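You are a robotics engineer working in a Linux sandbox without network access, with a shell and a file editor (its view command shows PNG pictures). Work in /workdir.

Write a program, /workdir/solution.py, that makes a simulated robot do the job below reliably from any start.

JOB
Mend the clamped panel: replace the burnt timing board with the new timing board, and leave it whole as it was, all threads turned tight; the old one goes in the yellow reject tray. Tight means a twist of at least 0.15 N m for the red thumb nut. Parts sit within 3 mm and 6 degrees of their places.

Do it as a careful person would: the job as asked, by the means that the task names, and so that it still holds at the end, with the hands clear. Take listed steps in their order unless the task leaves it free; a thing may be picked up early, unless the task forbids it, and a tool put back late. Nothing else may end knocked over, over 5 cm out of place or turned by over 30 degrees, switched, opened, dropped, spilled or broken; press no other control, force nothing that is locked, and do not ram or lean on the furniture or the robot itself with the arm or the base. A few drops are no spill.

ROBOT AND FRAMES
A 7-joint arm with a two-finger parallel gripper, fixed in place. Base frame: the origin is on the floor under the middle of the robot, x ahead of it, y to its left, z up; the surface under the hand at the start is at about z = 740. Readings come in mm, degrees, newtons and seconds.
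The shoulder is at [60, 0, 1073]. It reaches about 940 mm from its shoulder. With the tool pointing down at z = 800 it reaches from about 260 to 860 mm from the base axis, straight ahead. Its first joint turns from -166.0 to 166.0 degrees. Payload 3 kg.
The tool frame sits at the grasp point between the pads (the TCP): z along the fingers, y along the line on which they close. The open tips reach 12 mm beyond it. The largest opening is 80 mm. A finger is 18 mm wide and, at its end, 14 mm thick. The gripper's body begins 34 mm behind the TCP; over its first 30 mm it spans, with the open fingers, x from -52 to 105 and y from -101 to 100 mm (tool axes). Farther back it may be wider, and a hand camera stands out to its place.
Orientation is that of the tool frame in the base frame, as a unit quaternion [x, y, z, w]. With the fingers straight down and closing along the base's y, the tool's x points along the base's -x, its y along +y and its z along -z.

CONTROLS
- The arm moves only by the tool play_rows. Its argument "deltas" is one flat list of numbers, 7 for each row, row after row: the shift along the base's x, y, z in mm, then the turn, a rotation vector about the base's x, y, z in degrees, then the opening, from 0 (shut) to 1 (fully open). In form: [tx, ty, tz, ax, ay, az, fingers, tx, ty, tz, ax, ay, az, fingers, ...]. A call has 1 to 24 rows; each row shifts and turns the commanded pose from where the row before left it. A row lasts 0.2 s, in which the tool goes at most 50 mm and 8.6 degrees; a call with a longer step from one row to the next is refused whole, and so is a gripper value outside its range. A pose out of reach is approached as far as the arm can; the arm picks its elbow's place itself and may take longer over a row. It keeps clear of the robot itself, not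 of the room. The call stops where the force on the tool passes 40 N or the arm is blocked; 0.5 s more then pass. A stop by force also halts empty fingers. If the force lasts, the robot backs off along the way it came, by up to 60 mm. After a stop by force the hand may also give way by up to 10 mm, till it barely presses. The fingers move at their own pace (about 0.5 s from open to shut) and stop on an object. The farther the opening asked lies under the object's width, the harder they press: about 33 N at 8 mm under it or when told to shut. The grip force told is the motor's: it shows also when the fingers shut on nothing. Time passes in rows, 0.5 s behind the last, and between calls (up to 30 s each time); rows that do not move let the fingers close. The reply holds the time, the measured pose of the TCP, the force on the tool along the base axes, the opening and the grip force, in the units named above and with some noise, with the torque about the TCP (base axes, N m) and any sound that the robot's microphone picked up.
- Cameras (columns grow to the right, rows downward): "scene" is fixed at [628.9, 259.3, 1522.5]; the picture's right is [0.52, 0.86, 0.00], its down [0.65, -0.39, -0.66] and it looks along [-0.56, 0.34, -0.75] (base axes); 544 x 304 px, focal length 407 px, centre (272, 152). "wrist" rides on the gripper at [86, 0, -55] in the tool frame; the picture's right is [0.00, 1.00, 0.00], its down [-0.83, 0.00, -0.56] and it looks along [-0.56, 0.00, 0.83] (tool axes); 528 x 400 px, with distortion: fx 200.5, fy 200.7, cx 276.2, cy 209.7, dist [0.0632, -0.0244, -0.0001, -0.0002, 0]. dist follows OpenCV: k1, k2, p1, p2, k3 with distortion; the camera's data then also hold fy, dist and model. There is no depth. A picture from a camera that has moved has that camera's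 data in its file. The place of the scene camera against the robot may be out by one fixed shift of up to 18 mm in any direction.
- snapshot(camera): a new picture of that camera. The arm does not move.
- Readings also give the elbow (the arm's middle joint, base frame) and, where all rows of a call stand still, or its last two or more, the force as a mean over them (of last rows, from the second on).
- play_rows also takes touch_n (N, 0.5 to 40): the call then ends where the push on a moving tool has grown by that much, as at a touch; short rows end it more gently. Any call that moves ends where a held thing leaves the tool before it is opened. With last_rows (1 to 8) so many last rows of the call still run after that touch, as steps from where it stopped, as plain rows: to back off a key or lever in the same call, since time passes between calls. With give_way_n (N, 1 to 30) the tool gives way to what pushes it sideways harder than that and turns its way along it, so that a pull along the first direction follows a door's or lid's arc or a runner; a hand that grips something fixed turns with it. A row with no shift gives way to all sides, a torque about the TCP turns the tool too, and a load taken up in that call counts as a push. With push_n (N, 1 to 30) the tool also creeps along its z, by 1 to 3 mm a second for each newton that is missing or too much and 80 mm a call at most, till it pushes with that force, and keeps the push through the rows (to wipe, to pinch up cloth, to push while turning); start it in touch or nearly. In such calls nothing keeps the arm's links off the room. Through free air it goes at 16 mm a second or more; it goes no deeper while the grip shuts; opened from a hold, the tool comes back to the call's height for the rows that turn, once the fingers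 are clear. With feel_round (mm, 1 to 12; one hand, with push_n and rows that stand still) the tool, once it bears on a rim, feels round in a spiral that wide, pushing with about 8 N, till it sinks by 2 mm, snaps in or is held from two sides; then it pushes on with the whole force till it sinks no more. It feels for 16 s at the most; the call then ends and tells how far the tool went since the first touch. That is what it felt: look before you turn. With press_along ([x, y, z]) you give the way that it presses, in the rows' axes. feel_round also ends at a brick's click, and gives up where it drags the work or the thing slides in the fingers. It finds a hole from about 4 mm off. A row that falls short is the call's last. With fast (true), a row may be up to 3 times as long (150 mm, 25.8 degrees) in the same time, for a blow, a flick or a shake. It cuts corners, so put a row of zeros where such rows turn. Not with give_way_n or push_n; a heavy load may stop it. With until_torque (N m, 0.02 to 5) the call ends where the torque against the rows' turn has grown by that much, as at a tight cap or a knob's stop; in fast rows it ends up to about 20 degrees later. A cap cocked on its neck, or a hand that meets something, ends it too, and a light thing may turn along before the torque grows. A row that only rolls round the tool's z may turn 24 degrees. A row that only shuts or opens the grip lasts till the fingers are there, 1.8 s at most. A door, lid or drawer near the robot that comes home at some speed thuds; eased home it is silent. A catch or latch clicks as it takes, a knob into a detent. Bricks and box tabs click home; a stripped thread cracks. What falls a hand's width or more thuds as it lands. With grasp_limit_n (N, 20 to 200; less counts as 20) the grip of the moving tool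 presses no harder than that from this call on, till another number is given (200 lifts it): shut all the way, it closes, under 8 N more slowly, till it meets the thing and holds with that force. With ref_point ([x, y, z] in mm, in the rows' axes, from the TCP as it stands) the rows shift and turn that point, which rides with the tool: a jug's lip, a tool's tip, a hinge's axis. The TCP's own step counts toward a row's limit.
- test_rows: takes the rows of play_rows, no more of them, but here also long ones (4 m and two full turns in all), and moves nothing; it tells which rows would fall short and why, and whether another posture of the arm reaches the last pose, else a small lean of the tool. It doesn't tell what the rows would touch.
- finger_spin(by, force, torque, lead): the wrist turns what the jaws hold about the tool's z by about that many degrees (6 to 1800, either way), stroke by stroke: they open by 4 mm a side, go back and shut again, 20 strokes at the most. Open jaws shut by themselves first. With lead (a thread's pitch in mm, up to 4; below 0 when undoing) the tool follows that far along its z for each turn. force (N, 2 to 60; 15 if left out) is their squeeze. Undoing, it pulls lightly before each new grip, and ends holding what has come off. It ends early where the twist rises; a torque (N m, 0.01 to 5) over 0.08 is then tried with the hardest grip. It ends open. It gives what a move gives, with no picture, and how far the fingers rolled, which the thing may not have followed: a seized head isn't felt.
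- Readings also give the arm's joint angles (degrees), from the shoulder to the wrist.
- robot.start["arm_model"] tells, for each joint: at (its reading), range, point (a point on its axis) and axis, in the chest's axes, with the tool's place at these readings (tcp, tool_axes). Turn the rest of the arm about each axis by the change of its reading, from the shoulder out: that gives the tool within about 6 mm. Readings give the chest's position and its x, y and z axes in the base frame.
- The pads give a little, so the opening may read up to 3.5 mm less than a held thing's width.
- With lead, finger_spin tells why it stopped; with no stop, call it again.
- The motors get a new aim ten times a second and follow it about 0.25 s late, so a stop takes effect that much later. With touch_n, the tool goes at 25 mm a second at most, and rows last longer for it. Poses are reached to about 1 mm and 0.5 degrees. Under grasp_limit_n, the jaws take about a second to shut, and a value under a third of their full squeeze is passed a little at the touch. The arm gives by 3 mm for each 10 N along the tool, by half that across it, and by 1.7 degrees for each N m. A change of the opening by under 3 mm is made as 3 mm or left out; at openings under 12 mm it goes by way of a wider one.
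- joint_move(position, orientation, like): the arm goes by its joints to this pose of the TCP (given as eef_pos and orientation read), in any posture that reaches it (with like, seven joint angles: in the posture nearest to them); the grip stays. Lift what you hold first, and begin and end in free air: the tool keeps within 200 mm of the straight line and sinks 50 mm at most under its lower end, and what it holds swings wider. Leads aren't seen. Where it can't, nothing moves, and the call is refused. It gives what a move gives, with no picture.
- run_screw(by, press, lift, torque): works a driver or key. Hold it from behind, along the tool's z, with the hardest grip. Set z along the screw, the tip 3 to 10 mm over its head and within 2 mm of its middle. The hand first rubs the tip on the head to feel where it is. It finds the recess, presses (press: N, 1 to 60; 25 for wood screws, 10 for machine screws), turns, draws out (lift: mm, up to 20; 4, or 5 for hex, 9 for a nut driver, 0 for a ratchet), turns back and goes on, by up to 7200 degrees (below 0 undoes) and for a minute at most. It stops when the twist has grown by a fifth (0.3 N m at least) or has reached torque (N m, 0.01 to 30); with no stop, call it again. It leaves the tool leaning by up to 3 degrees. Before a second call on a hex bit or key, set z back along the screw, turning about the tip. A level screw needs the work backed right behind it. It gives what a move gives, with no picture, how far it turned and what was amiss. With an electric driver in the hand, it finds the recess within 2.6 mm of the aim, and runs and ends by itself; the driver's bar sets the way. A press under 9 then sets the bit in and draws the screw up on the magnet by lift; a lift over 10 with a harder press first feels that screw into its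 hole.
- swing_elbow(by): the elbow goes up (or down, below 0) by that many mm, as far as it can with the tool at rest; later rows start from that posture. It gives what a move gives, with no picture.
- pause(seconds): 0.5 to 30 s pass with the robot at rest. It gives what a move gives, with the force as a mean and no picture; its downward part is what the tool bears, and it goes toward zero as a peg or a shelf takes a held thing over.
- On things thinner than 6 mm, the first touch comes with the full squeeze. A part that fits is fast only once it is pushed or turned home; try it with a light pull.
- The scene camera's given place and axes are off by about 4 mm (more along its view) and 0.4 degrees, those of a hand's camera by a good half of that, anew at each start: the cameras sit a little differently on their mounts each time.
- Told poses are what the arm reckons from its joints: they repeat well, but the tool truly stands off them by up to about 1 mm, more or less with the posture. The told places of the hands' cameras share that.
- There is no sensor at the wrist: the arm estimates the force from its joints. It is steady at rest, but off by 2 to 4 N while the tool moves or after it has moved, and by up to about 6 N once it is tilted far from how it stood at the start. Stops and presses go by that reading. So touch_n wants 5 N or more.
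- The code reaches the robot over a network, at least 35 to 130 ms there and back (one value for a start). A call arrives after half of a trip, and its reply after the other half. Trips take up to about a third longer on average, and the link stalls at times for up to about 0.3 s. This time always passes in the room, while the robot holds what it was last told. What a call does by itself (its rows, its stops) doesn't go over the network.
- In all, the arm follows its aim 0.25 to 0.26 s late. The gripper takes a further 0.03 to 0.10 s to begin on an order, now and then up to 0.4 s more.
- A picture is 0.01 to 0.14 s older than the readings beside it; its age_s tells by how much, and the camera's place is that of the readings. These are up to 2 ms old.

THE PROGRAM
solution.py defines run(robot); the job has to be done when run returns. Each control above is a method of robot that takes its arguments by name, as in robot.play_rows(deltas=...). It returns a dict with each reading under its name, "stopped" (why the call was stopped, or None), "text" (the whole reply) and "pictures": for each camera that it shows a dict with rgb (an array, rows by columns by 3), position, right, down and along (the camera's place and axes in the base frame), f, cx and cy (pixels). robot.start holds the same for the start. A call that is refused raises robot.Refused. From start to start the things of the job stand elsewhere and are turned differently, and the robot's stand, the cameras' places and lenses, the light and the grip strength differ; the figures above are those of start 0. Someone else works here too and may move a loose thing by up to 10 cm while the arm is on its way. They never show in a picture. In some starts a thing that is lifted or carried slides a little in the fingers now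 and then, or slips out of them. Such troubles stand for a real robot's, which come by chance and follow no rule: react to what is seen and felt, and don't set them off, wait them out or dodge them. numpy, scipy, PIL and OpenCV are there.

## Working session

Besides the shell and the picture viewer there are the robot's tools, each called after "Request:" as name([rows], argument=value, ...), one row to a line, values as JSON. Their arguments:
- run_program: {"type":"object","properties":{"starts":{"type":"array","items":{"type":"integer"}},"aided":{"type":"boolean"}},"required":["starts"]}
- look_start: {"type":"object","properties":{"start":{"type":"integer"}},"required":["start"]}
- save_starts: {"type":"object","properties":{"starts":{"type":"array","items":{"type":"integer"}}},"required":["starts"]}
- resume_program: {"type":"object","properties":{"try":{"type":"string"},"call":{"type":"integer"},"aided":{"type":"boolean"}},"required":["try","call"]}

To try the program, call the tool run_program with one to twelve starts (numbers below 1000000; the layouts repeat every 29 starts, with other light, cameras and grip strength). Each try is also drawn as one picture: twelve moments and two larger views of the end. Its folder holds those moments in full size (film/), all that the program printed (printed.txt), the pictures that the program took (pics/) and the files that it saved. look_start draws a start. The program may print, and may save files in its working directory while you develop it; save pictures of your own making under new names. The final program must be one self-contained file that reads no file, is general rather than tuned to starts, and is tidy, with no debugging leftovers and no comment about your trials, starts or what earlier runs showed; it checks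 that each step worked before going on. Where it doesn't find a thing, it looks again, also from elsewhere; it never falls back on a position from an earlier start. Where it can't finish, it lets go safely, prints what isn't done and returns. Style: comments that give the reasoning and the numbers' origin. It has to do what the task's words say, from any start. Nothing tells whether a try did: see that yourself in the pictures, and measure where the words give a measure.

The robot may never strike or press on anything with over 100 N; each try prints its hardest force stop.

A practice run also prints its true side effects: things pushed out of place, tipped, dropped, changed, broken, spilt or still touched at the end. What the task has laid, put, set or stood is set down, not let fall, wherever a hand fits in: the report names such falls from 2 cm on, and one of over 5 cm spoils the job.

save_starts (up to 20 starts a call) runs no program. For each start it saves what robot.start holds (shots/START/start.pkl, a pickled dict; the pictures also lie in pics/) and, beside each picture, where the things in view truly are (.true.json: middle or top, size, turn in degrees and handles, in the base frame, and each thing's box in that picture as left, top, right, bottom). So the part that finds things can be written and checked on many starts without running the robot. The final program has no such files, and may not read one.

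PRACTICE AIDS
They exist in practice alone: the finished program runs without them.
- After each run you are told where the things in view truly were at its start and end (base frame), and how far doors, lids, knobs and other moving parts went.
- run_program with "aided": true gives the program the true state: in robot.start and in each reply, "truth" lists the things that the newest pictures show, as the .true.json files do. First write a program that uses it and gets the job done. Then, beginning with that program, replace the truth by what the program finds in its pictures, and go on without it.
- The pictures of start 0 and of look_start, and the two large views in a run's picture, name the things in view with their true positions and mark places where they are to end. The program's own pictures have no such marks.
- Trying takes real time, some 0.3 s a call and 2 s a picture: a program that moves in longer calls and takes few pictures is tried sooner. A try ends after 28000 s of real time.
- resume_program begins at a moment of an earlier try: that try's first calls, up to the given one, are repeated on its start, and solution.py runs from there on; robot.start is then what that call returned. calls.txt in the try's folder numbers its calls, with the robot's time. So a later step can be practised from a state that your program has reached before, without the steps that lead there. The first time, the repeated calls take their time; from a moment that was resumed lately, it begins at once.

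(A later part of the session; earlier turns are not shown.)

```bash
cd /workdir && cat src/d_cell.py
```

```text
# ---------------------------------------------------------------- seeing

BENCH_Z = 740.0      # as told; the panel's survey measures it
CARRY_HEIGHT = 38.0  # over the bench: clears the parked cover (32 mm), and a slip falls little
OWN_COLOUR = 0.25    # least share of a part in its colour; the burnt board has only 0.4
AREA_MIDDLE, AREA = (0, -190, 0), (330, 90, 2.0)  # the bench before the panel: half sizes and the map's cell
# How a fallen part may lie: higher or lower than thought (mm), rolled or pitched (degrees).
LIES = [(0, 0, 0), (14, 0, 0), (-14, 0, 0), (5, 0, 16), (5, 0, -16), (5, 22, 0), (5, -22, 0)]


def guess_panel(view):
    """The best match of a picture's coloured spots with the clamps, nuts and strip: (score, frame)."""
    def spots(colour, height):
        mask = (coloured(view.rgb, colour) & (view.clear > 0)).astype(np.uint8)
        _, _, stats, centres = cv2.connectedComponentsWithStats(mask)
        areas = stats[:, cv2.CC_STAT_AREA]
        largest = [i for i in np.argsort(-areas) if i and areas[i] > 4][:25]
        return view.on_level(centres[largest], BENCH_Z + height) @ [1, 1j, 0]

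    # Places are complex numbers here, so that a turn and a scale make one factor.
    orange, red, green = spots("orange", 18), spots("red", 58), spots("green", 32)
    clamps = np.array(CLAMPS) @ [1, 1j]
    marks = [(clamps, orange), (STUD_X * np.array(SIDES), red), (84 * np.array(SIDES) - 55j, green)]
    best = (0.0, None)
    for first, second in itertools.permutations(orange, 2):
        for one, other in itertools.combinations(clamps, 2):
            factor = (second - first) / (other - one)
            if not 0.88 < abs(factor) < 1.12:
                continue
            origin = first - factor * one
            misses = np.concatenate([abs((origin + factor * model)[:, None] - seen).min(1)
                                     for model, seen in marks if len(seen)])
            score = np.sum(np.clip(1.3 - misses / 25, 0, 1))
            if score > best[0]:
                best = (score, pose(origin.real, origin.imag, BENCH_Z, np.angle(factor, deg=True)))
    return best


class Cell:
    """The robot with what it knows of the bench: the panel's frame and the loose parts."""

    def __init__(self, robot, parts):
        self.robot, self.arm, self.parts = robot, Arm(robot), parts
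        self.camera_in_tool = inverse(self.arm.tool) @ camera_of(robot.start["pictures"]["wrist"])
        self.mount = np.zeros(6)
        self.panel = None
        self.bare = None     # a map of where the bench is bare
        self.held = None     # the part in the fingers,
        self.grasp = None    # how it was taken,
        self.in_hand = None  # and its frame in the tool's
        self.as_taken = self.as_seen = None  # that frame at the grasp: as planned, and as the camera had it

    def look(self):
        """A picture from the hand. Its place is taken from the tool's pose, since the place told
        with it stands half a millimetre off that, and it is the tool that has to get to things."""
        picture, tool = self.robot.snapshot(camera="wrist")["pictures"]["wrist"], self.arm.tool
        return View(picture, tool @ self.camera_in_tool, self.mount, tool, self.arm.width)

    def over(self, x, y, z, yaw=FRONT):
        """The tool pointing down at a place in the panel's frame; the camera is on the side `yaw`."""
        return self.panel @ pose(x, y, z, yaw) @ DOWN

    # ------------------------------------------------------------ room

    def ground(self, points, margin, without=()):
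        """The height of the highest known thing within `margin` of each point."""
        heights = np.full(len(points), self.panel[2, 3])
        things = [(part.frame, part.blocks) for part in self.parts
                  if part.frame is not None and part is not self.held and part not in without]
        for frame, blocks in [(self.panel, PANEL_BLOCKS)] + things:
            local = place(inverse(pose(*frame[:3, 3], yaw_of(frame))), points)[:, :2]
            for block in blocks:
                near = np.all(abs(local - block[:2]) < np.divide(block[2:4], 2) + margin, 1)
                heights[near] = np.maximum(heights[near], place(frame, corners(block))[:, 2].max())
        return heights

    def clearance(self, tool, opening, margin=1.5, without=()):
        """How far the hand in that pose is over everything else."""
        points = place(tool, hand_points(opening))
        return np.min(points[:, 2] - self.ground(points, margin, without))

    def raised(self, tool):
        """That pose, lifted as far as is needed for the hand and its load to move about there."""
        points = hand_points(self.arm.width if self.held else max(self.arm.width, self.arm.opening))
        if self.held:
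            points = np.vstack([points, place(self.in_hand, self.held.points())])
        points = place(tool, points)
        floor = np.maximum(self.ground(points, 14) + 6, self.panel[2, 3] + CARRY_HEIGHT)
        return lifted(tool, max(0, np.max(floor - points[:, 2])))

    def travel(self, target):
        """Goes up, across as low as is clear, and down to the target."""
        arm = self.arm
        pace = 25.0 if self.held else 42.0
        for _ in range(3):
            way = arm.way_to(target, 0.8 * pace)
            heights = np.array([self.raised(frame)[2, 3] for frame in way])
            # Each step is as high as its neighbours need, which covers the stretch between them.
            heights = np.max([heights, np.r_[heights[1:], 0], np.r_[0, heights[:-1]]], 0)
            for frame, height in zip(way, heights):
                frame[2, 3] = height
            first = [way[0], None] if heights[0] > arm.aim[2, 3] + 1 else []
            last = [None, target] if heights[-1] > target[2, 3] + 1 else []
            if not arm.follow(first + way[1:] + last + [None], pace):
                return
            arm.shift(25)
            if arm.wrist_turned_over():
                arm.get_ready()
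        raise Mishap("the arm didn't get there")

    def look_from(self, tool):
        self.travel(self.raised(self.arm.within_reach(tool)))
        return self.look()

    # ------------------------------------------------------------ the panel

    def search_views(self):
        """Pictures of the room: those of the start, then from the hand, turned and swung round."""
        arm = self.arm
        scene = self.robot.start["pictures"]["scene"]
        yield View(scene, camera_of(scene))
        yield self.look()
        x, y, z = arm.tool[:3, 3]
        for swing in (0, 40, -40):
            for turn in (0, 60, -60):
                outward = np.degrees(np.arctan2(y, x)) + 180 + turn
                tool = pose(yaw=swing) @ pose(x, y, max(z, BENCH_Z + 320), outward) @ DOWN
                arm.follow(arm.way_to(tool, 40))
                yield self.look()

    def find_panel(self, outlines):
        """Finds the panel by its colours and makes sure of it from close by."""
        arm = self.arm
        arm.get_ready()
        for view in self.search_views():
            score, self.panel = guess_panel(view)
            if score < 4.2:  # of 8 marks; two of them match by construction
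                continue
            # Across at the present height, since nothing is known of the bench yet.
            height = max(arm.aim[2, 3] - BENCH_Z, 260)
            arm.follow(arm.way_to(arm.within_reach(self.over(0, -110, height)), 40))
            score, self.panel = guess_panel(self.look())
            if score < 5.5:
                continue
            view = self.look_from(self.over(0, -60, 180))
            score, self.panel = guess_panel(view)
            if score >= 5.5:
                self.panel, share, _ = fit([view], outlines, self.panel, (8, 8, 8, 0.3, 0.3, 3), (10, 7, 4, 3))
                if share > 0.4:
                    return view
            arm.shift(height - 180, 45)
        raise GiveUp("the panel wasn't found")

    def survey(self, outlines, first_view):
        """Fits the panel and the hand camera's mount together. Views from half a turn round tell
        the one from the other, except in height: a touch on the heat sink settles that."""
        spots = [(-15, -25, 115, -135), (0, -10, 105, -90), (10, -20, 115, -45), (20, -15, 110, 0),
                 (15, 0, 120, 45)]
        views = [first_view] + [self.look_from(self.over(*spot)) for spot in spots]
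        self.panel, share, self.mount = fit(views, outlines, self.panel, (5, 5, 5, 0.1, 0.1, 1),
                                            (8, 8, 6, 4, 3, 2.5), (2, 2, 2, 0.3, 0.3, 0.3))
        if share < 0.45:
            raise Mishap("the panel doesn't look as it should")
        # The camera's height scatters by 2.5 mm, so 15 mm either way cover any mount.
        expected = self.over(0, -12, SINK_TOP + FINGER_TIP)
        self.arm.opening = 0
        self.travel(lifted(expected, 20))
        error = self.arm.feel(expected, 18, 1.5)
        if abs(error) > 15:
            raise Mishap("the cover isn't where it was seen")
        self.panel[2, 3] += error
        self.mount[:3] += views[-1].told[2, :3] * error
        self.arm.shift(15)
        self.arm.opening = 40

    def map_bench(self):
        """Looks where the bench before the panel is bare. What is hidden stays as it was last seen."""
        view = self.look_from(self.over(0, -125, 190))
        for part in self.parts:
            view.blank(place(self.frame_of(part), part.corners()))
        area = self.panel @ pose(*AREA_MIDDLE)
        rgb, seen = view.from_above(area, *AREA)
        points = place(area, grid(*AREA)).reshape(-1, 3)
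        seen &= self.ground(points, 3).reshape(seen.shape) <= self.panel[2, 3]
        seen = cv2.erode(seen.astype(np.uint8), np.ones((5, 5), np.uint8)) > 0
        # Bare bench has the colour of the strip just before the panel, in light or shade, and
        # hangs together with it; the bench's edge and all things on it differ.
        x, y, _ = np.moveaxis(grid(*AREA) + AREA_MIDDLE, -1, 0)
        strip = (abs(x) < 120) & (y > -150) & (y < -100)
        if self.bare is None:
            self.bare = strip
        sample = seen & self.bare
        if not sample.any():
            return
        rgb = cv2.GaussianBlur(rgb, (0, 0), 0.8)
        value = rgb.sum(-1)
        shares = rgb / (value[..., None] + 1)
        bare = ((abs(shares - np.median(shares[sample], 0)).max(-1) < 0.025)
                & (value > 0.3 * np.median(value[sample])))
        bare = np.where(seen, bare, self.bare).astype(np.uint8)
        bare = cv2.morphologyEx(bare, cv2.MORPH_OPEN, np.ones((3, 3), np.uint8))
        labels = cv2.connectedComponents(bare, connectivity=4)[1]
        self.bare = (bare > 0) & np.isin(labels, labels[strip])

    # ------------------------------------------------------------ loose parts

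    def frame_of(self, part):
        return self.arm.tool @ self.in_hand if part is self.held else part.frame

    def without_lookalikes(self, view, part):
        """The picture with all other known things of the part's colour blanked."""
        colour, search = part.patch[0], copy.copy(view)
        search.clear = view.clear.copy()
        for other in self.parts:
            if other is not part and other.frame is not None and other.patch[0] == colour:
                search.blank(place(other.frame, other.corners()))
        for block in PANEL_COLOURS.get(colour, []):
            search.blank(place(self.panel, corners(block, block[4] - 8)))
        return search

    def guesses(self, search, part, radius):
        """Frames from which to look for a part: round each patch of its colour and size."""
        colour, middle, length, width, direction = part.patch
        for patch in patches(search, pose(*place(part.frame, middle)), colour, length, width, radius, 3):
            sight = search.camera[:3, 3] - patch[:3, 3]
            lies = [moved(patch, np.r_[rise * sight / sight[2], patch[:3, :2] @ lean]) for rise, *lean in LIES]
            for lie in [fit_silhouette(search, patch, colour, length, width)] + lies if part.grasps else [patch]:
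                for turn in (0, 90, 180, 270)[:part.period // 90 or 1]:
                    if turn % 180 == 0 or length < 1.5 * width:
                        yield lie @ pose(yaw=turn - direction) @ pose(*-np.array(middle))

    def colour_share(self, view, search, part, frame):
        """How much of a part in that frame has its colour, of what the picture shows of it."""
        colour, middle, length, width, direction = part.patch
        plane = frame @ pose(*middle, direction)
        rgb, own = search.from_above(plane, length, length, 1.0)
        inside = np.all(abs(grid(length, length, 1.0)[..., :2]) < (length / 2, width / 2), -1)
        inside &= view.from_above(plane, length, length, 1.0)[1]
        return np.sum(coloured(rgb, colour) & own & inside) / (inside.sum() + 1)

    def recognise(self, view, part, radius):
        """Finds a part in one picture, at its last known place or within `radius` of it.
        Edges alone can be another thing's, so what lies within them has to have the part's colour."""
        if self.held and self.held is not part:
            view.blank(place(self.frame_of(self.held), self.held.corners()))
        search = self.without_lookalikes(view, part)
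        fits = []

        def try_out(guess, *options):
            """Notes a fit from this guess; tells whether it shows the part clearly where it is expected."""
            frame, share, _ = fit([view], part.outlines, guess, *options)
            expected = not part.astray and np.linalg.norm(between(part.frame, frame)[:3]) < 6
            if (share < (POOR_FIT if expected else GOOD_FIT)
                    or place(frame, part.points())[:, 2].mean() < self.panel[2, 3] - 8
                    or self.colour_share(view, search, part, frame) < OWN_COLOUR):
                return False
            # A lean can soak up a poor edge, the more easily the smaller the part, so it counts against a fit.
            fits.append((share - 0.3 * tilt_of(frame) / part.patch[2], frame))
            return expected and share > GOOD_FIT + 0.05

        for guess in [part.frame] + ([] if part.home is None else [self.panel @ part.home]):
            if try_out(guess, (4, 4, 1.5, 0.7, 0.7, 5)):
                return fits[-1][1]
        # What is never taken up can't have fallen: it stands level on the bench.
        slack = (8, 8, 8, 8, 8, 10) if part.grasps else (8, 8, 0.5, 0.2, 0.2, 10)
        for guess in self.guesses(search, part, radius):
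            try_out(guess, slack, (9, 6, 4, 2.5) if part.grasps else (16, 9, 6, 4, 2.5))
        return max(fits, key=lambda found: found[0], default=(0, None))[1]

    def tool_on(self, part, grasp, turn):
        """The tool's pose for a grasp. A lean within the fit's scatter is left to the pads, but
        fingertips that are set down on a part have to be square to it."""
        upright = pose(yaw=yaw_of(part.frame if part.period else self.panel))[:3, :3]
        if tilt_of(part.frame) > (1.5 if grasp.by_touch else 10 if part.small else 5):
            upright = Rotation.align_vectors(part.frame[:3, 2], [0, 0, 1])[0].as_matrix() @ upright
        tool = pose(yaw=turn) @ grasp.tool
        tool[:3, 3] = place(part.frame, tool[:3, 3])
        tool[:3, :3] = upright @ tool[:3, :3]
        return tool

    def best_grasp(self, part):
        """The best way to take a part as it lies: the grasp and the tool's pose. Costs are in degrees
        of the hand's turn from its usual side; a mm of overlap with other things is as bad as a rank."""
        ways = []
        for grasp, turn in itertools.product(part.grasps, range(0, 360, part.period or 15)):
            tool = self.tool_on(part, grasp, turn)
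            room = min(self.clearance(tool @ pose(z=-back), grasp.opening, without=[part]) for back in (0, 10))
            failures = sum(np.linalg.norm(tool[:3, 3] - other[:3, 3]) < 5 and tool[:3, 2] @ other[:3, 2] > 0.99
                           and abs(wrap(yaw_of(tool) - yaw_of(other), 180)) < 35 for other in part.failed)
            facing = yaw_of(tool) - yaw_of(self.panel)
            off = abs(wrap(facing - part.facing)) + 0.3 * abs(wrap(facing - FRONT))
            cost = off + 250 * (grasp.rank + max(0, -room - 1) + 3 * failures) + 20 * self.arm.strain(tool)
            ways.append((cost, grasp, tool))
        return min(ways, key=lambda way: way[0])[1:]

    def vantage(self, part, height):
        """A pose from which the camera looks nearly straight down on a part, past the fingers."""
        yaw = yaw_of(self.best_grasp(part)[1]) if part.grasps else yaw_of(self.panel) + part.facing
        return pose(*place(part.frame, part.patch[1]), yaw) @ pose(-42, 0, height) @ DOWN

    def locate(self, part):
        """Finds a part anew from close by; where it isn't there, from higher up and from the sides."""
        close = 30 + 0.45 * part.patch[2]
        searches = [(0, 0, 0, 120), (150, 0, 0, 200), (150, -60, 110, 260), (150, -60, -110, 260),
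                    (230, 90, 0, 320)]
        for height, x, y, radius in searches[part.astray:]:
            if height:
                frame = self.recognise(self.look_from(self.vantage(part, height) @ pose(x, y)), part, radius)
                if frame is None:
                    continue
                part.frame = frame
            for _ in range(3):
                view = self.look_from(self.vantage(part, close))
                frame = self.recognise(view, part, 120)
                if frame is None:
                    break
                shift, part.frame = part.apart(part.frame, frame), frame
                if shift < 15:
                    part.astray = False
                    return view
        raise GiveUp(f"the {part.name} wasn't found")


# ---------------------------------------------------------------- handling

class Handler(Cell):
    """Takes parts up and lays them down."""

    def pick(self, part, first):
        """Takes a part from where it was found in the picture `first`, and lifts it clear."""
        arm = self.arm
        part.astray = True  # should this fail, it is looked for afresh
        # A second picture from just over it gives its height and lean, and shows it is still there.
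        self.go_over(part)
        second = self.look()
        frame = fit([first, second], part.outlines, part.frame, (3, 3, 3, 4, 4, 3), (6, 4, 2.5))[0]
        if fit([second], part.outlines, frame, (1.5, 1.5, 1.5, 1, 1, 2), (4, 2.5))[1] < POOR_FIT:
            raise Mishap(f"the {part.name} has moved")
        part.frame = frame
        grasp, near, tool = self.go_over(part)
        arm.settle(near)
        part.failed.append(tool)
        if arm.feel(tool, 4 * grasp.by_touch, 1.5 if grasp.by_touch else 3, tool[:3, 2]) > 2.5:
            raise Mishap("the fingers came down on something")
        if grasp.by_touch:
            arm.follow([arm.aim @ pose(z=-0.4)])
        self.close_on(part, grasp)
        part.failed, part.astray = [], False
        self.draw_off()

    def go_over(self, part):
        """Brings the open hand over a part. Gives the grasp, the pose in which the fingertips are
        5 mm over the part, and the pose in which it is taken."""
        grasp, tool = self.best_grasp(part)
        near = tool @ pose(z=grasp.tool[2, 3] - part.top - FINGER_TIP - 5)
        way = between(self.arm.aim, self.raised(near))
        if grasp.opening != self.arm.opening or abs(way).max() > 4:
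            self.arm.opening = grasp.opening
            self.travel(self.raised(near))
        return grasp, near, tool

    def close_on(self, part, grasp):
        """Shuts the fingers, and notes how the part sits in them."""
        arm = self.arm
        offset = place(inverse(arm.tool), part.frame[:3, 3])
        arm.fingers(0)
        if abs(arm.width - grasp.width) > 2.6:
            raise Mishap(f"the fingers shut at {arm.width:.0f} mm")
        arm.held_width = grasp.width
        self.held, self.grasp = part, grasp
        self.as_taken = inverse(grasp.tool)  # the pads have squared it
        self.as_taken[[0, 2], 3] = offset[[0, 2]]
        self.in_hand = self.as_taken.copy()
        self.as_seen, _ = self.see_held(self.look())
        # Seen from the hand, a small part's lean and its place along the line of sight are vague.
        # There the view from above counts, and later pictures only show whether it has slid.
        if part.small:
            self.in_hand[1, 3] = self.as_seen[1, 3]
        else:
            self.in_hand = self.as_seen

    def see_held(self, view):
        """The held part's frame in the tool's as a picture has it, and the share of its outline met.
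        Each fit starts from the grasp, since fits that build on each other drift."""
        slack = (1.5, 1.5, 0.5, 1, 1, 2) if self.held.small else (3, 3, 3, 5, 5, 5)
        seen, share, _ = fit([view], self.held.outlines, view.tool @ self.as_taken, slack, (9, 6, 4, 2.5))
        return inverse(view.tool) @ seen, share

    def draw_off(self):
        """Lifts the held part straight up, clear of the studs or sockets."""
        arm = self.arm
        height = self.raised(arm.aim)[2, 3]
        if all(arm.shift(height - arm.aim[2, 3], 4, touch_n=14) for _ in range(4)):
            self.let_go()
            raise Mishap("the part is stuck")

    def check_hold(self):
        """Looks how the held part sits now. Gives the picture, and how far the part may be from
        where it is thought to be in the hand (mm). A large part's slide is measured and allowed for."""
        view = self.look()
        seen, share = self.see_held(view)
        if share < POOR_FIT:
            return view, np.inf
        if not self.held.small:
            self.in_hand = self.as_seen = seen
        return view, self.held.apart(seen, self.as_seen)

    def tool_for(self, frame):
        """The tool's pose that brings the held part to a frame; a round part leaves the turn free."""
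        if not self.held.period:
            return frame @ DOWN @ pose(*-self.in_hand[:3, 3])
        tools = [frame @ pose(yaw=turn) @ inverse(self.in_hand) for turn in range(0, 360, self.held.period)]
        return min(tools, key=lambda tool: abs(wrap(yaw_of(tool) - yaw_of(frame @ self.grasp.tool))))

    def let_go(self, opening=None):
        """Opens, and rises straight up from the part."""
        arm, part = self.arm, self.held
        part.frame = arm.tool @ self.in_hand
        arm.fingers(opening or self.grasp.opening)
        self.held = None
        arm.shift(part.top + FINGER_TIP - self.grasp.tool[2, 3] + 20)

    def set_down(self, frame, early=8.0):
        """Lays the held part at a level frame; false where it bears more than `early` mm too soon."""
        tool = self.tool_for(frame)
        self.travel(self.raised(tool))
        if self.arm.feel(tool, 6, 4) > early:
            self.arm.shift(15)
            return False
        self.let_go()
        return True

    def free_spots(self, part, away_from=None):
        """Up to three frames on the bare bench with room for a part and the fingers."""
        self.map_bench()
        area, cells, cell = self.panel @ pose(*AREA_MIDDLE), grid(*AREA), AREA[2]
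        heights = self.ground(place(area, cells).reshape(-1, 3), 3, [part]).reshape(self.bare.shape)
        bare = np.uint8(self.bare & (heights <= self.panel[2, 3]))
        if away_from:  # the open fingers need 40 mm round that part's middle
            bare &= np.linalg.norm(place(inverse(away_from.frame) @ area, cells), axis=-1) > 40
        grasp = self.grasp if self.held else self.best_grasp(part)[0]
        hand = hand_points(grasp.opening)
        fingers, body = (place(grasp.tool, hand[which]) for which in (hand[:, 2] > -10, hand[:, 2] <= -10))
        spots = []
        for facing in sorted((FRONT, RIGHT), key=lambda side: side != part.facing):
            # The part with the open fingers, and 7 mm round them, has to lie on bare bench.
            turn = pose(yaw=facing - yaw_of(grasp.tool))
            outline = place(turn, np.vstack([part.points(), fingers]))[:, :2]
            low, high = outline.min(0) - 7, outline.max(0) + 7
            size, anchor = np.ceil((high - low) / cell).astype(int), (-low / cell).astype(int)
            fits = cv2.erode(bare, np.ones(size[::-1], np.uint8), anchor=anchor.tolist(), borderValue=0)
            places = cells[fits > 0]
            wish = np.subtract((*part.parking, 0), AREA_MIDDLE)
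            for x, y, _ in places[np.argsort(np.linalg.norm(places - wish, axis=1))]:
                frame = area @ pose(x, y) @ turn
                if any(np.linalg.norm(frame[:3, 3] - spot[:3, 3]) < 35 for spot in spots):
                    continue
                points = place(frame, body)
                if np.all(points[:, 2] > self.ground(points, 5, [part])) and self.arm.strain(frame @ grasp.tool) < 1:
                    spots.append(frame)
                    if len(spots) == 3:
                        return spots
        return spots

    def park(self, spots):
        """Lays the held part on one of these spots. One that hangs askew touches down sooner."""
        name = self.held.name
        if not any(self.set_down(spot, early) for early in (8, 20) for spot in spots):
            raise GiveUp(f"the {name} can't be laid down")

    def room_for(self, part, away_from=None):
        spots = self.free_spots(part, away_from)
        if not spots:
            raise GiveUp(f"there is no room to lay the {part.name} down")
        return spots

    def on_bench(self, part):
        """Whether a part lies flat on the bench."""
        return part.frame[2, 3] < self.panel[2, 3] + 3 and tilt_of(part.frame) < 6

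    def fetch(self, part, view):
        """Picks a part up. Small parts that leave the fingers no way to it are moved aside first."""
        for other in self.parts:
            grasp, tool = self.best_grasp(part)
            alone = [third for third in self.parts if third is not other]
            if (other is not part and other.small and self.on_bench(other)
                    and self.clearance(tool, grasp.opening, without=alone)
                    < min(-1, self.clearance(tool, grasp.opening, without=self.parts))):
                spots = self.room_for(other, part)
                self.pick(other, self.locate(other))
                self.park(spots)
                view = self.locate(part)
        self.pick(part, view)
```

```bash
cd /workdir && cat src/e_job.py; cat dev/log.py; cat dev/mk.sh; cat dev/exp_head.py
```

```text
# ---------------------------------------------------------------- the job

PITCH = 0.8     # mm a turn, of the studs' thread
STROKE = 90.0   # degrees; farther round, a finger would meet the heat sink
LEAD_IN = 5.0   # mm over its seat, where a nut rests on the thread's start
THREAD = 24     # strokes from there to the seat
TIGHT = 0.25    # N m: the 0.15 that are asked, and 0.1 for the scatter of the measure
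COVER_LEAN = 3.0  # degrees
POSTURE = (0.5, 0.5, 0.3, 0.05, 0.05, 0.15)  # how far the panel seems to move with the arm's posture


class Repair(Handler):
    """Takes the panel apart and builds it up again round the new board.

    Each step starts from where the parts were last seen, so it can be begun again after a mishap.
    """

    def __init__(self, robot):
        # The small parts wait off the large parts' ways, so that nothing can fall on them.
        self.nuts = [thumb_nut("right thumb nut", 1, (-40, -226)), thumb_nut("left thumb nut", -1, (-100, -226))]
        self.links = [cable_link("right cable link", 1, (18, -165)), cable_link("left cable link", -1, (58, -165))]
        self.cover, self.tray, self.rest = shield_cover(), reject_tray(), board_rest()
        self.old_board = timing_board("burnt timing board", "green", FRONT)
        self.new_board = timing_board("new timing board", "blue", RIGHT)
        others = [self.cover, self.tray, self.rest, self.old_board, self.new_board]
        super().__init__(robot, self.nuts + self.links + others)

    def steps(self):
        return ([("find the panel and the parts", self.take_stock)]
                + [(f"take off the {nut.name}", partial(self.remove_nut, nut)) for nut in self.nuts]
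                + [(f"take off the {part.name}", partial(self.remove, part)) for part in [self.cover] + self.links]
                + [("lay the burnt board in the reject tray", self.reject_board),
                   ("fit the new timing board", self.fit_board)]
                + [(f"plug in the {link.name}", partial(self.fit_link, link)) for link in self.links[::-1]]
                + [("put the shield cover on", self.fit_cover)]
                + [(f"tighten the {nut.name}", partial(self.fit_nut, nut)) for nut in self.nuts[::-1]])

    def take_stock(self):
        outlines = PANEL_OUTLINES + [ring(STUD_X * side, 0, 64, 12.5, "red", 24, wall=None) for side in SIDES]
        view = self.find_panel(outlines)
        for part in self.nuts + [self.cover]:
            part.frame = self.panel @ part.home
        self.survey(outlines, view)
        for part in self.nuts + self.links + [self.cover, self.old_board]:
            part.frame = self.seat(part)
        self.discover(self.new_board, self.rest.top)
        self.rest.frame = pose(*self.new_board.frame[:2, 3], self.panel[2, 3], yaw_of(self.new_board.frame))
        self.discover(self.tray, 0)

    def discover(self, part, height):
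        """Looks for a part on the bench round the panel."""
        for x, y in ((170, -140), (300, -140), (-170, -140), (0, -200), (-300, -140)):
            view = self.look_from(self.over(x, y, 210))
            part.frame = self.panel @ pose(x, y + 60, height)
            part.frame = self.recognise(view, part, 280)
            if part.frame is not None:
                return
        raise GiveUp(f"the {part.name} wasn't found")

    def seat(self, part):
        """How a part lies in its place. Till the nuts press it down, the cover leans to the front."""
        return self.panel @ moved(part.home, [0, 0, 0, COVER_LEAN * (part is self.cover), 0, 0])

    def seated(self, part):
        """Within the 3 mm that are asked. The cover may also lie level, which lifts its edge by 3 more."""
        return part.apart(part.frame, self.seat(part)) < (6 if part is self.cover else 3)

    # ------------------------------------------------------------ turning a nut

    def on_stud(self, nut):
        x, y, z = place(inverse(self.panel @ nut.home), nut.frame[:3, 3])
        return np.hypot(x, y) < 2.5 and z < LEAD_IN + 3 and tilt_of(nut.frame) < 8

    def reach_for(self, nut, way):
        """Sets the open fingers round a nut on its stud, for a stroke (way 1 undoes, -1 does up)."""
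        arm, grasp = self.arm, nut.grasps[0]
        rise = np.clip(nut.frame[2, 3] - (self.panel @ nut.home)[2, 3], 0, LEAD_IN)
        tool = self.panel @ nut.home @ pose(0, 0, rise, -way * STROKE / 2) @ grasp.tool
        arm.opening = grasp.opening
        self.travel(lifted(tool, 20))
        arm.settle(lifted(tool, 20))
        if arm.feel(tool) > 2.5:
            raise Mishap("the fingers came down on something")
        self.held, self.grasp, self.in_hand = nut, grasp, inverse(grasp.tool)

    def stroke(self, way, rows=4, angle=STROKE, **options):
        """Shuts on the nut and turns it, following its thread. Tells whether the turn was stopped."""
        arm = self.arm
        arm.held_width = None
        row = np.array([0, 0, PITCH / 360, 0, 0, 1]) * way * angle / rows
        stopped = arm.play([STILL] + [row] * rows, [0] * (rows + 1), **options)
        if abs(arm.width - self.grasp.width) > 3:
            raise Mishap("the nut isn't between the fingers")
        return stopped

    def stroke_back(self, way):
        """Opens and rolls the hand back to the start of a stroke."""
        turn = wrap(yaw_of(self.panel) - way * STROKE / 2 - yaw_of(self.arm.aim))
        self.arm.play([STILL] + [[0, 0, 0, 0, 0, turn / 4]] * 4, [self.grasp.opening] * 5)

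    def is_tight(self):
        """Turns the nut on bit by bit, and measures the twist that it bears after each bit.

        The torque reading has an offset that changes with every move of the arm, so it is read
        once more with the fingers open. The bits cover more than one of the rim's flats (45
        degrees), since the pads pass on little twist just after they have slipped over a corner.
        """
        arm = self.arm
        for _ in range(6):
            self.stroke(-1, 3, 12)
            gripping = arm.reply["wrist_torque"][2]
            arm.fingers(self.grasp.opening)
            if gripping - arm.reply["wrist_torque"][2] >= TIGHT:
                return True
        return False

    def comes_loose(self):
        """A light pull: 3 mm up make 10 N at the most, and a nut on its thread doesn't follow."""
        arm = self.arm
        height = arm.tool[2, 3]
        arm.play([[0, 0, 1.5, 0, 0, 0]] * 2 + [STILL] * 2)
        if arm.tool[2, 3] - height > 1.8:
            return True
        arm.shift(-3)
        return False

    # ------------------------------------------------------------ taking apart

    def remove(self, part):
        if not self.on_bench(part):
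            spots = self.room_for(part)
            self.fetch(part, self.locate(part))
            self.park(spots)

    def remove_nut(self, nut):
        if not self.on_stud(nut):
            return self.remove(nut)
        spots = self.room_for(nut)
        self.reach_for(nut, 1)
        for count in range(2 * THREAD):
            self.stroke(1)
            if count % 4 == 0 and self.comes_loose():
                break
            self.stroke_back(1)
        else:
            self.let_go()
            raise GiveUp(f"the {nut.name} doesn't come off")
        nut.frame = self.arm.tool @ self.in_hand
        self.close_on(nut, self.grasp)
        self.draw_off()
        self.park(spots)

    def in_tray(self):
        local = place(inverse(self.tray.frame) @ self.old_board.frame, self.old_board.corners())
        return bool(np.all(abs(local[:, :2]) < (56, 78)) and local[:, 2].max() < 20)

    def tray_spot(self):
        """Where the held board is laid: lengthwise in the tray's middle, if the arm reaches that."""
        floor = pose(*self.tray.frame[:2, 3], self.panel[2, 3] + 4, yaw_of(self.tray.frame))
        options = []
        for aside, turn in itertools.product((0, -15, 15), (90, 270)):
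            spot = floor @ pose(aside, 0, 0, turn) @ pose(0, 10)
            tool = self.tool_for(spot)
            off = abs(wrap(yaw_of(tool) - yaw_of(self.panel) + 20))
            options.append((self.arm.strain(tool) + 0.2 * abs(aside) + 0.01 * off, spot))
        return min(options, key=lambda option: option[0])[1]

    def reject_board(self):
        board, tray = self.old_board, self.tray
        self.locate(tray)
        if self.in_tray():
            return
        self.fetch(board, self.locate(board))
        # It leaves the studs' tips by the shortest way, to the front, and is turned only over the tray:
        # lengthwise it would fit into the gap beside the panel.
        if self.seated(board):
            self.travel(self.raised(self.tool_for(self.panel @ pose(0, -50) @ board.home)))
        unturned = self.tool_for(pose(*self.tray_spot()[:3, 3], yaw_of(board.frame)))
        self.travel(self.raised(self.arm.within_reach(unturned)))
        for attempt in range(5):
            self.travel(self.raised(self.tool_for(self.tray_spot())))
            # The tray is loose too, so it is looked at once more from over it.
            before = tray.frame
            if self.recognise(self.check_hold()[0], tray, 0) is None:
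                tray.astray = True
                self.locate(tray)
            if tray.apart(before, tray.frame) < 10 and self.set_down(self.tray_spot(), 8 + 2 * attempt):
                break
        else:
            raise Mishap("the burnt board doesn't go into the tray")
        self.locate(board)
        if not self.in_tray():
            raise Mishap("the burnt board doesn't lie in the tray")

    # ------------------------------------------------------------ building up

    def line_up(self, home, height):
        """Holds the part that high over its place. The part and the panel are taken from one and
        the same picture, so that the arm's own errors drop out. Gives the tool's pose at home."""
        part = self.held
        self.travel(lifted(self.tool_for(self.panel @ home), height))
        view, doubt = self.check_hold()
        if doubt > 2:  # the fit changes by up to 1.8 mm with what lies behind the part
            raise Mishap(f"the {part.name} has slid in the fingers")
        view.blank(place(view.tool @ self.in_hand, part.corners()))
        return self.tool_for(fit([view], PANEL_OUTLINES, self.panel, POSTURE, (4, 2.5))[0] @ home)

    def insert(self, home, height, spread, goes_in):
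        """Tries the held part at its place, and then `spread` mm off it all round."""
        arm = self.arm
        ring_of_tries = [spread * np.exp(1j * np.radians(angle)) for angle in (0, 180, 60, 240, 120, 300)]
        for offset in [0j] + ring_of_tries:
            tool = moved(self.line_up(home, height), [offset.real, offset.imag, 0, 0, 0, 0])
            arm.settle(lifted(tool, height))
            if goes_in(tool):
                return
            arm.shift(tool[2, 3] + height - arm.aim[2, 3], 4)
        raise Mishap(f"the {self.held.name} doesn't go in")

    def sinks(self, depth):
        """The test for a part that goes over the studs: it comes within `depth` of its place."""
        return lambda tool: self.arm.feel(tool, 5) < depth

    def snaps(self, tool):
        """The test for a link: it snaps into its sockets under a straight push."""
        arm = self.arm
        arm.sounds = ""
        if arm.feel(tool, 3, 1.5) < 4 and "snap" not in arm.sounds:
            arm.play([[0, 0, -0.5, 0, 0, 0]] * 24, touch_n=22)
        return "snap" in arm.sounds

    def confirm(self, part):
        """Looks whether a part that was just let go sits in its place."""
        part.frame = self.seat(part)
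        self.locate(part)
        if not self.seated(part):
            raise Mishap(f"the {part.name} doesn't sit in its place")

    def fit_board(self):
        board = self.new_board
        view = self.locate(board)
        if not self.seated(board):
            self.fetch(board, view)
            if self.grasp.rank >= MAKESHIFT:
                raise Mishap("the new board has to be laid down and taken squarely")
            # A finger on its edge meets the strip 5 mm early; from there it slides down the studs.
            self.insert(board.home, 35, 1.3, self.sinks(8))
            self.let_go(self.grasp.width + 9)
            self.confirm(board)

    def fit_link(self, link):
        self.fetch(link, self.locate(link))
        self.insert(link.home, 8, 1.0, self.snaps)
        self.let_go()
        self.confirm(link)

    def fit_cover(self):
        cover = self.cover
        view = self.locate(cover)
        if not self.seated(cover):
            self.fetch(cover, view)
            self.insert(cover.home, 33, 1.3, self.sinks(4))
            self.let_go()
            self.confirm(cover)

    def fit_nut(self, nut):
        arm = self.arm
        view = self.locate(nut)
        if self.on_stud(nut):
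            self.reach_for(nut, -1)
        else:
            self.fetch(nut, view)
            self.insert(nut.home @ pose(0, 0, LEAD_IN, STROKE / 2), 12, 1.3, self.sinks(2.5))
            arm.shift(-1.0)  # a light press lets the thread take
        for count in range(2 * THREAD):
            # The last turn is slower, since a stop takes effect late. The reading's wander alone
            # can end a stroke, so a stop is only the sign to measure.
            if self.stroke(-1, 4 if count < THREAD - 3 else 8, until_torque=TIGHT + 0.05):
                self.stroke_back(-1)
                if self.is_tight():
                    break
            self.stroke_back(-1)
        else:
            raise Mishap(f"the {nut.name} doesn't get tight")
        self.let_go()
        nut.frame = self.panel @ nut.home
        if count < THREAD - 5:
            self.remove_nut(nut)
            raise Mishap(f"the {nut.name} jammed short of its seat")

    # ------------------------------------------------------------ the whole

    def recover(self):
        """After a mishap: lays down what is still held, or gets clear and finds what was lost."""
        arm, part = self.arm, self.held
        if part and arm.held_width and arm.width > 0.5 * arm.held_width:
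            spots = [lifted(self.rest.frame, self.rest.top)] if part is self.new_board else self.free_spots(part)
            self.park(spots + [part.frame])  # at worst, back where it was taken from
            return
        if part:
            frame = arm.tool @ self.in_hand
            self.held, part.astray = None, True
            height = np.median(self.ground(place(frame, part.points()), 10, [part]))
            part.frame = pose(*frame[:2, 3], height, yaw_of(frame))
        arm.held_width = None
        if arm.opening == 0 and arm.width > 1.5:
            arm.fingers(arm.width + 10)
        arm.shift(50, 10)
        arm.opening = 40
        for part in self.parts:
            if part.astray:
                self.locate(part)

    def attempt(self, name, step):
        for count in range(7):
            try:
                if count:
                    self.recover()
                return step()
            except Mishap as mishap:
                print(f"While trying to {name}: {mishap}.")
        raise GiveUp("it went wrong seven times")

    def let_go_safely(self):
        """Lowers what is still held till it bears on something, opens, and rises."""
        arm = self.arm
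        arm.held_width = None
        if self.held and arm.width > 1.5:
            arm.feel(self.over(0, 0, FINGER_TIP))
        arm.fingers(arm.width + 10)
        arm.shift(60, 10)

    def carry_out(self):
        steps = self.steps()
        try:
            while steps:
                self.attempt(*steps[0])
                print("Done:", steps.pop(0)[0])
            self.arm.shift(120, 40)
        except (GiveUp, self.robot.Refused) as reason:
            self.let_go_safely()
            print(f"Stopped: {reason}. Not done: " + "; ".join(name for name, _ in steps) + ".")


def run(robot):
    Repair(robot).carry_out()


# ================= development layer =================
import pickle, json, traceback, os
np.set_printoptions(precision=2,suppress=True,linewidth=200)
_L=[]; _REC=[]; _VIEWS={}
def L(*a): _L.append(f"[{len(_REC)} {max([r[2].get('time',0) for r in _REC[-3:]] or [0]):.0f}s] "+' '.join(str(x) for x in a))
def _f(F): return np.r_[F[:3,3],yaw_of(F),tilt_of(F)]
class _Rec:
    def __init__(s,robot,replay=None,upto=0):
        s.r=robot; s.old=[]; s.dir=replay
        if replay:
            d=pickle.load(open(replay+'/rec.pkl','rb')); s.old=d['rec'][:upto]; s.start=d['start']
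        else: s.start=robot.start
        s.Refused=robot.Refused
    def __getattr__(s,name):
        def call(**k):
            n=len(_REC)
            if n<len(s.old):
                nm,_,r=s.old[n]
                assert nm==name,(n,nm,name)
                r=dict(r); 
                if r.get('pictures'):
                    r['pictures']={c:dict(p,rgb=cv2.imdecode(p['png'],1)) for c,p in r['pictures'].items()}
            else:
                k2=_inject(k) if name=='play_rows' else None
                r=getattr(s.r,name)(**(k2 or k))
                if k2: r=dict(r,stopped='injected drop')
            q=dict(r); q['pictures']={c:dict({a:b for a,b in p.items() if a!='rgb'},png=p['png'] if 'png' in p else cv2.imencode('.png',np.ascontiguousarray(p['rgb']))[1]) for c,p in (r.get('pictures') or {}).items()}
            _REC.append((name,k,q))
            if name=='play_rows':
                h=[x for x in r['text'].split('\n') if x.startswith('heard')]
                o={a:b for a,b in k.items() if a!='deltas'}
                if (r['stopped'] and not ('as much as was asked' in r['stopped'] and k.get('touch_n')==TOUCH)) or h or 'out of reach' in r['text']: L('   .',o,'p',r['eef_pos'],'F',r['ft_force'],'Tz',r['wrist_torque'][2],'w',r['grip_width'],(r['stopped'] or '')[:70],h,'OUT OF REACH' if 'out of reach' in r['text'] else '')
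            return r
        return call
def _truth(part):
    key={'nut':'red thumb nut','link':'amber cable link','cover':'shield cover'}.get(part.name.split()[-1],part.name)
    for nm,k,r in _REC[::-1]:
        if nm=='snapshot':
            c=place(part.frame if part is not _CELL[0].held else _CELL[0].arm.tool@_CELL[0].in_hand,(part.blocks[0][0],part.blocks[0][1],part.top/2))
            T=[t for t in r.get('truth') or [] if key in t['name'] and 'centre' in t]
            if not T: return ''
            t=min(T,key=lambda t:np.linalg.norm(c-t['centre'])); return f"| est-true {c-t['centre']} true yaw {t['yaw']} tilt {t.get('tilt')}"
_CELL=[None]
def _wrap(cls,name,after):
    f=getattr(cls,name)
    def g(self,*a,**k):
        r=f(self,*a,**k); after(self,r,*a,**k); return r
    setattr(cls,name,g)
_fit=fit
def fit(views,outlines,frame,slack,*a,**k):
    r=_fit(views,outlines,frame,slack,*a,**k); L('      fit',len(views),'n',len(outlines),outlines[0].tint,'d',between(frame,r[0]),'q %.2f'%r[1]); return r
def _look(s,v): _VIEWS[len(_REC)]=dict(mount=s.mount.copy(),told=v.told,tool=s.arm.tool,w=s.arm.width,panel=s.panel,parts={p.name:(p.frame if p is not s.held or s.in_hand is None else s.arm.tool@s.in_hand) for p in s.parts},held=s.held and s.held.name)
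_wrap(Cell,'look',_look)
def _th(s):
    key={'nut':'red thumb nut','link':'amber cable link','cover':'shield cover'}.get(s.held.name.split()[-1],s.held.name)
    T=[t for t in _REC[-1][2].get('truth') or [] if key in t['name'] and 'centre' in t]
    if not T: return ''
    t=min(T,key=lambda t:np.linalg.norm(s.arm.tool[:3,3]-t['centre']))
    return f"TRUE in hand {place(inverse(s.arm.tool),t['centre']).round(1)} yaw {wrap(t['yaw']-yaw_of(s.arm.tool)):.0f} tilt {t.get('tilt')}"
def _h(F): return np.r_[F[:3,3],wrap(yaw_of(F)),tilt_of(F)].round(1)
_wrap(Cell,'survey',lambda s,r,*a: L('survey panel',_f(s.panel),'mount',s.mount))
_wrap(Cell,'locate',lambda s,r,p: L('located',p.name,_f(inverse(s.panel)@p.frame),_truth(p)))
_wrap(Handler,'close_on',lambda s,r,p,g: L('holds',p.name,'g',g.rank,'touch' if g.by_touch else '','tilt %.0f'%tilt_of(s.arm.tool),'w',s.arm.width,'in',s.in_hand[:3,3].round(1),'sight',_h(s.as_seen),_th(s)))
_wrap(Handler,'check_hold',lambda s,r: L('hold check',s.held.name,'doubt %.1f'%r[1],'sight',_h(s.as_seen),_th(s)))
_wrap(Repair,'line_up',lambda s,r,*a: L('lined up; tool home',_f(r)))
_wrap(Arm,'feel',lambda s,r,*a: L('   feel short %.1f'%r,'p',s.tool[:3,3],'F',s.reply['ft_force']))
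_wrap(Handler,'free_spots',lambda s,r,p,*a: L('spots',p.name,[np.round((inverse(s.panel)@x)[:2,3]).tolist() for x in r]))
_print=print
def print(*a): L('>>>',*a); (_print(f'[{len(_REC)}]',*a) if not str(a[0]).startswith('Done') else None)
_wrap(Arm,'take_posture',lambda s,r,h: L('posture',r,s.reply['eef_pos'],s.reply['joint angles'],s.reply['elbow'],s.reply['stopped']))
_wrap(Arm,'settle',lambda s,r,t: L('   settled',(between(s.tool,t).reshape(2,3)@t[:3,:3]).ravel().round(1),'j3',s.reply['joint angles'][2]))
_wrap(Repair,'is_tight',lambda s,r: L('tight?',r,['%.2f'%(a[2]['wrist_torque'][2]-b[2]['wrist_torque'][2]) for a,b in zip(_REC[-12:],_REC[-11:]) if len(a[1].get('deltas',[]))==28 and len(b[1].get('deltas',[]))==7]))
_wrap(Cell,'map_bench',lambda s,r: _VIEWS[len(_REC)].update(map=True))
_ins=Repair.insert
def _scan(s,home,height,spread,goes_in):
    arm=s.arm; nm=s.held.name; out=[]
    tool=s.line_up(home,height); ax=tool[:3,:3]
    h={'nut':8,'link':7,'cover':31,'board':32}[nm.split()[-1]]
    for u in (0,1):
        for d in (-2.4,-1.6,-.8,0,.8,1.6,2.4):
            T=moved(tool,np.r_[ax[:,u]*d,0,0,0]); arm.settle(lifted(T,h)); e=(arm.tool[:3,3]-tool[:3,3])@ax
            short=arm.feel(lifted(T,max(0,h-12)),0 if h>12 else 2,2)+max(0,h-12)
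            out.append('(%.1f %.1f):%.0f'%(e[0],e[1],short)); arm.shift(tool[2,3]+h-arm.aim[2,3],4)
        out.append('|')
    L('SCAN',nm,' '.join(out)); arm.shift(4)
    return _ins(s,home,height,spread,goes_in)
SCAN=False
Repair.insert=lambda *a: (_scan if SCAN else _ins)(*a)
DROP={}; BUDGET={}
_D=dict(budget=None,rng=None,done=set(),step='')
def _arm_drop(s,r,p,g):
    if _D['rng'] is None: _D['rng']=np.random.default_rng(int(np.asarray(s.robot.start['pictures']['wrist']['rgb'],np.int64).sum()))
    key=(_D['step'],p.name); _D['budget']=None
    if key not in _D['done'] and _D['rng'].random()<DROP.get(p.name.split()[-1],0): _D['budget']=int(_D['rng'].integers(*BUDGET.get(p.name.split()[0],(5,22))))
    _D['done'].add(key)
_wrap(Handler,'close_on',_arm_drop)
_att=Repair.attempt
def _attempt(s,name,step): _D['step']=name; return _att(s,name,step)
Repair.attempt=_attempt
def _inject(k):
    j=_CELL[0]
    if _D['budget'] is None or not j or not j.held or not j.arm.held_width or k.get('touch_n',14)!=14: return None
    R=np.array(k['deltas']).reshape(-1,7); b=_D['budget']
    if b>=len(R): _D['budget']-=len(R); return None
    _D['budget']=None; R=np.vstack([R,np.zeros((2,7))])[:min(b+2,20)]; R[-2:,6]=(j.arm.width+8)/80
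    L('INJECT',j.held.name)
    return dict(deltas=np.vstack([R,np.zeros((4,7))]).ravel().tolist())
def _lost(s):
    for nm,k,r in _REC[::-1]:
        if nm=='snapshot':
            L('TRUTH',[(t['name'][-5:],place(inverse(s.panel),t['centre']).round().tolist(),t.get('tilt')) for t in r.get('truth') or [] if any(w in t['name'] for w in ('nut','link','cover','ing board')) and 'leaf' not in t['name'] and 'centre' in t]); return
_lgs=Repair.let_go_safely
def _lgs2(s): _lost(s); _lgs(s)
Repair.let_go_safely=_lgs2
REPLAY=None
def run(robot):
    rec=_Rec(robot,*REPLAY) if REPLAY else _Rec(robot)
    try:
        job=Repair(rec); _CELL[0]=job; job.carry_out(); _print('end')
    except Exception:
        L(traceback.format_exc()); _print(traceback.format_exc()[-900:])
    finally:
        open('log.txt','w').write('\n'.join(_L)+'\n')
        pickle.dump(dict(start=rec.start,rec=_REC,views=_VIEWS),open('rec.pkl','wb'))
CROSS=False
_init=Repair.__init__
def _init2(s,robot):
    _init(s,robot)
    if CROSS and int(np.asarray(robot.start['pictures']['wrist']['rgb'],np.int64).sum())%2:
        L('>>> While CROSS'); f=s.fit_link
        def g(link):
            if len(link.grasps)==2: link.grasps=link.grasps[1:]
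            return f(link)
        s.fit_link=g
Repair.__init__=_init2

CYCLES=0
_steps=Repair.steps
def _steps2(s):
    S=_steps(s)
    if not CYCLES: return S
    def quiet(f):
        def g():
            old=dict(DROP); DROP.clear()
            try: f()
            finally: DROP.update(old)
        return g
    def back_on():
        s.new_board,keep=s.old_board,s.new_board
        try: s.fit_board()
        finally: s.new_board=keep
    def back_off():
        b=s.new_board; s.fetch(b,s.locate(b)); s.park([lifted(s.rest.frame,s.rest.top)])
    out=S[:6]
    for i in range(CYCLES):
        out+=[(f'reject {i}',s.reject_board)]+([(f'undo reject {i}',quiet(back_on))] if i<CYCLES-1 else [])
    for i in range(CYCLES):
        out+=[(f'fit {i}',s.fit_board)]+([(f'undo fit {i}',quiet(back_off))] if i<CYCLES-1 else [])
    return out+S[8:10]
Repair.steps=_steps2
#!/bin/bash
# mk.sh [trydir upto]  -> dev build ; mk.sh final -> clean build
cd /workdir
if [ "$1" = final ]; then cat src/*.py > solution.py; else
cat src/*.py dev/log.py > solution.py
[ -n "$1" ] && echo "REPLAY=('/workdir/runs/$1',$2)" >> solution.py
fi
python -m pyflakes solution.py 2>/dev/null | grep -v redefinition; python -c "import ast;ast.parse(open('/workdir/solution.py').read())"
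import numpy as np
from scipy.spatial.transform import Rotation as Ro
def yaw(r): m=Ro.from_quat(r['orientation']).as_matrix(); return np.degrees(np.arctan2(m[1,0],m[0,0]))
O=34/80
def run(robot):
    S=[robot.start]
    def rows(R,**k):
        r=robot.play_rows(deltas=np.ravel(R).astype(float).tolist(),**k); S[0]=r
        if 'heard' in r['text']: print('!!',[l for l in r['text'].split('\n') if 'heard' in l])
        return r
    def nut():
        t=robot.snapshot(camera='wrist')['truth']; p=S[0]['eef_pos']
        t=min([x for x in t if 'nut' in x['name']],key=lambda x:np.linalg.norm(np.subtract(x['centre'],p))); return t['yaw']
    def turn(a,w,n=1,still=0,**k): return rows([[0,0,0,0,0,0,w]]+[[0,0,0,0,0,a/n,w]]*n+[[0,0,0,0,0,0,w]]*still,**k)
    def back(y0=45): return turn(y0-yaw(S[0]),O,5)
    def tz(w,n=8):
        v=[rows([[0,0,0,0,0,0,w]])['wrist_torque'][2] for _ in range(n)]; return '%.2f±%.2f'%(np.mean(v),np.std(v))
```

```bash
cd /workdir && cat dev/lib.py dev/show.py; ls runs | tail -40 | tr '\n' ' '; ls runs/034_start59; sed -n 90,104p runs/034_start59/calls.txt | cut -c1-150
```

```text
import sys,pickle,json,glob
sys.path.insert(0,'/workdir/dev')
from PIL import Image
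for f in sorted(glob.glob('/workdir/src/*.py')): exec(compile(open(f).read(),f,'exec'))
def ld(f):
    if f.endswith('.pkl'): return pickle.load(open(f,'rb'))
    d=json.load(open(f[:-4]+'.json')); d['rgb']=np.array(Image.open(f).convert('RGB')); return d
TC=np.eye(4); 
_a=np.radians(34.1)
TC[:3]=np.column_stack([[0,1,0],[-np.cos(_a),0,-np.sin(_a)],[-np.sin(_a),0,np.cos(_a)],[86,0,-55]])
def mkview(f,mount=np.zeros(6),w=80):
    d=ld(f); c=camera_of(d); return View(d,c,mount,c@inverse(TC),w)
def draw(v,items,sc=2,crop=None,label=''):
    im=cv2.resize((255*(v.rgb/255)**0.75).astype(np.uint8),None,fx=sc,fy=sc,interpolation=cv2.INTER_CUBIC)
    cs,_=cv2.findContours(cv2.resize(1-v.clear,None,fx=sc,fy=sc,interpolation=0),cv2.RETR_LIST,cv2.CHAIN_APPROX_SIMPLE); cv2.drawContours(im,cs,-1,(255,255,0),1)
    for outl,fr in items:
        eye=place(inverse(fr),v.camera[:3,3])
        for o in outl:
            p=o.points.copy(); fa=np.sum((eye-p)*o.normals,1)>0
            if o.wall: p[fa,2]-=o.wall
            if o.wall is None: p=p[~fa]
            for u in v.project(place(fr,p)).clip(-99,3000): cv2.circle(im,tuple(np.round(((u+.5)*sc-.5)*16).astype(int).tolist()),14,(0,255,0),-1,cv2.LINE_AA,4)
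    if crop: im=np.ascontiguousarray(im[int(crop[1]*sc):int(crop[3]*sc),int(crop[0]*sc):int(crop[2]*sc)])
    cv2.putText(im,label,(4,14),0,0.5,(255,255,255),1)
    return im
from geo import save
np.set_printoptions(precision=2,suppress=True,linewidth=200)
class Try:
    def __init__(s,name):
        d=pickle.load(open(f'/workdir/runs/{name}/rec.pkl','rb')); s.rec=d['rec']; s.views=d['views']; s.start=d['start']
    def view(s,n,mount=None):
        p=s.rec[n-1][2]['pictures']['wrist']; m=s.views[n]
        return View(dict(p,rgb=cv2.imdecode(p['png'],1)),m.get('told',camera_of(p)),m['mount'] if mount is None else mount,m['tool'],m['w'])
    def truth(s,n): return s.rec[n-1][2].get('truth')
    def between(s,a,b): return [n for n in s.views if a<=n<=b]
exec(open('/workdir/dev/lib.py').read())
# show.py try from to [scale cols]
t=Try(sys.argv[1]); ns=t.between(int(sys.argv[2]),int(sys.argv[3])); sc=float(sys.argv[4]) if len(sys.argv)>4 else .75
ims=[]
for n in ns:
    im=cv2.resize((255*(t.view(n).rgb/255)**.8).astype(np.uint8),None,fx=sc,fy=sc,interpolation=cv2.INTER_AREA if sc<1 else cv2.INTER_CUBIC); cv2.putText(im,str(n),(4,16),0,.6,(0,255,0),2); ims.append(im)
save('pics/m.png',ims,int(sys.argv[5]) if len(sys.argv)>5 else 4)
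038_start99 039_start104 039_start105 039_start106 039_start119 039_start121 039_start123 040_start104 040_start106 041_start116 041_start117 041_start118 041_start120 041_start122 041_start124 042_start122 043_start118 043_start125 043_start126 043_start127 043_start128 043_start129 043_start130 043_start131 043_start132 043_start133 043_start134 043_start135 044_start145 044_start146 044_start147 044_start148 044_start149 044_start150 044_start151 044_start152 044_start153 044_start154 044_start155 044_start156 calls.txt
film
film.png
log.txt
pics
printed.txt
rec.pkl
solution.py
90 142.7 s play_rows
91 142.7 s snapshot
92 143.9 s play_rows
93 149.1 s play_rows
94 150.7 s play_rows
95 152.5 s play_rows
96 152.6 s snapshot
97 154.9 s play_rows
98 155.0 s snapshot
99 157.3 s play_rows
100 157.4 s snapshot
101 159.6 s play_rows
102 159.6 s snapshot
103 161.8 s play_rows
104 161.9 s snapshot
```

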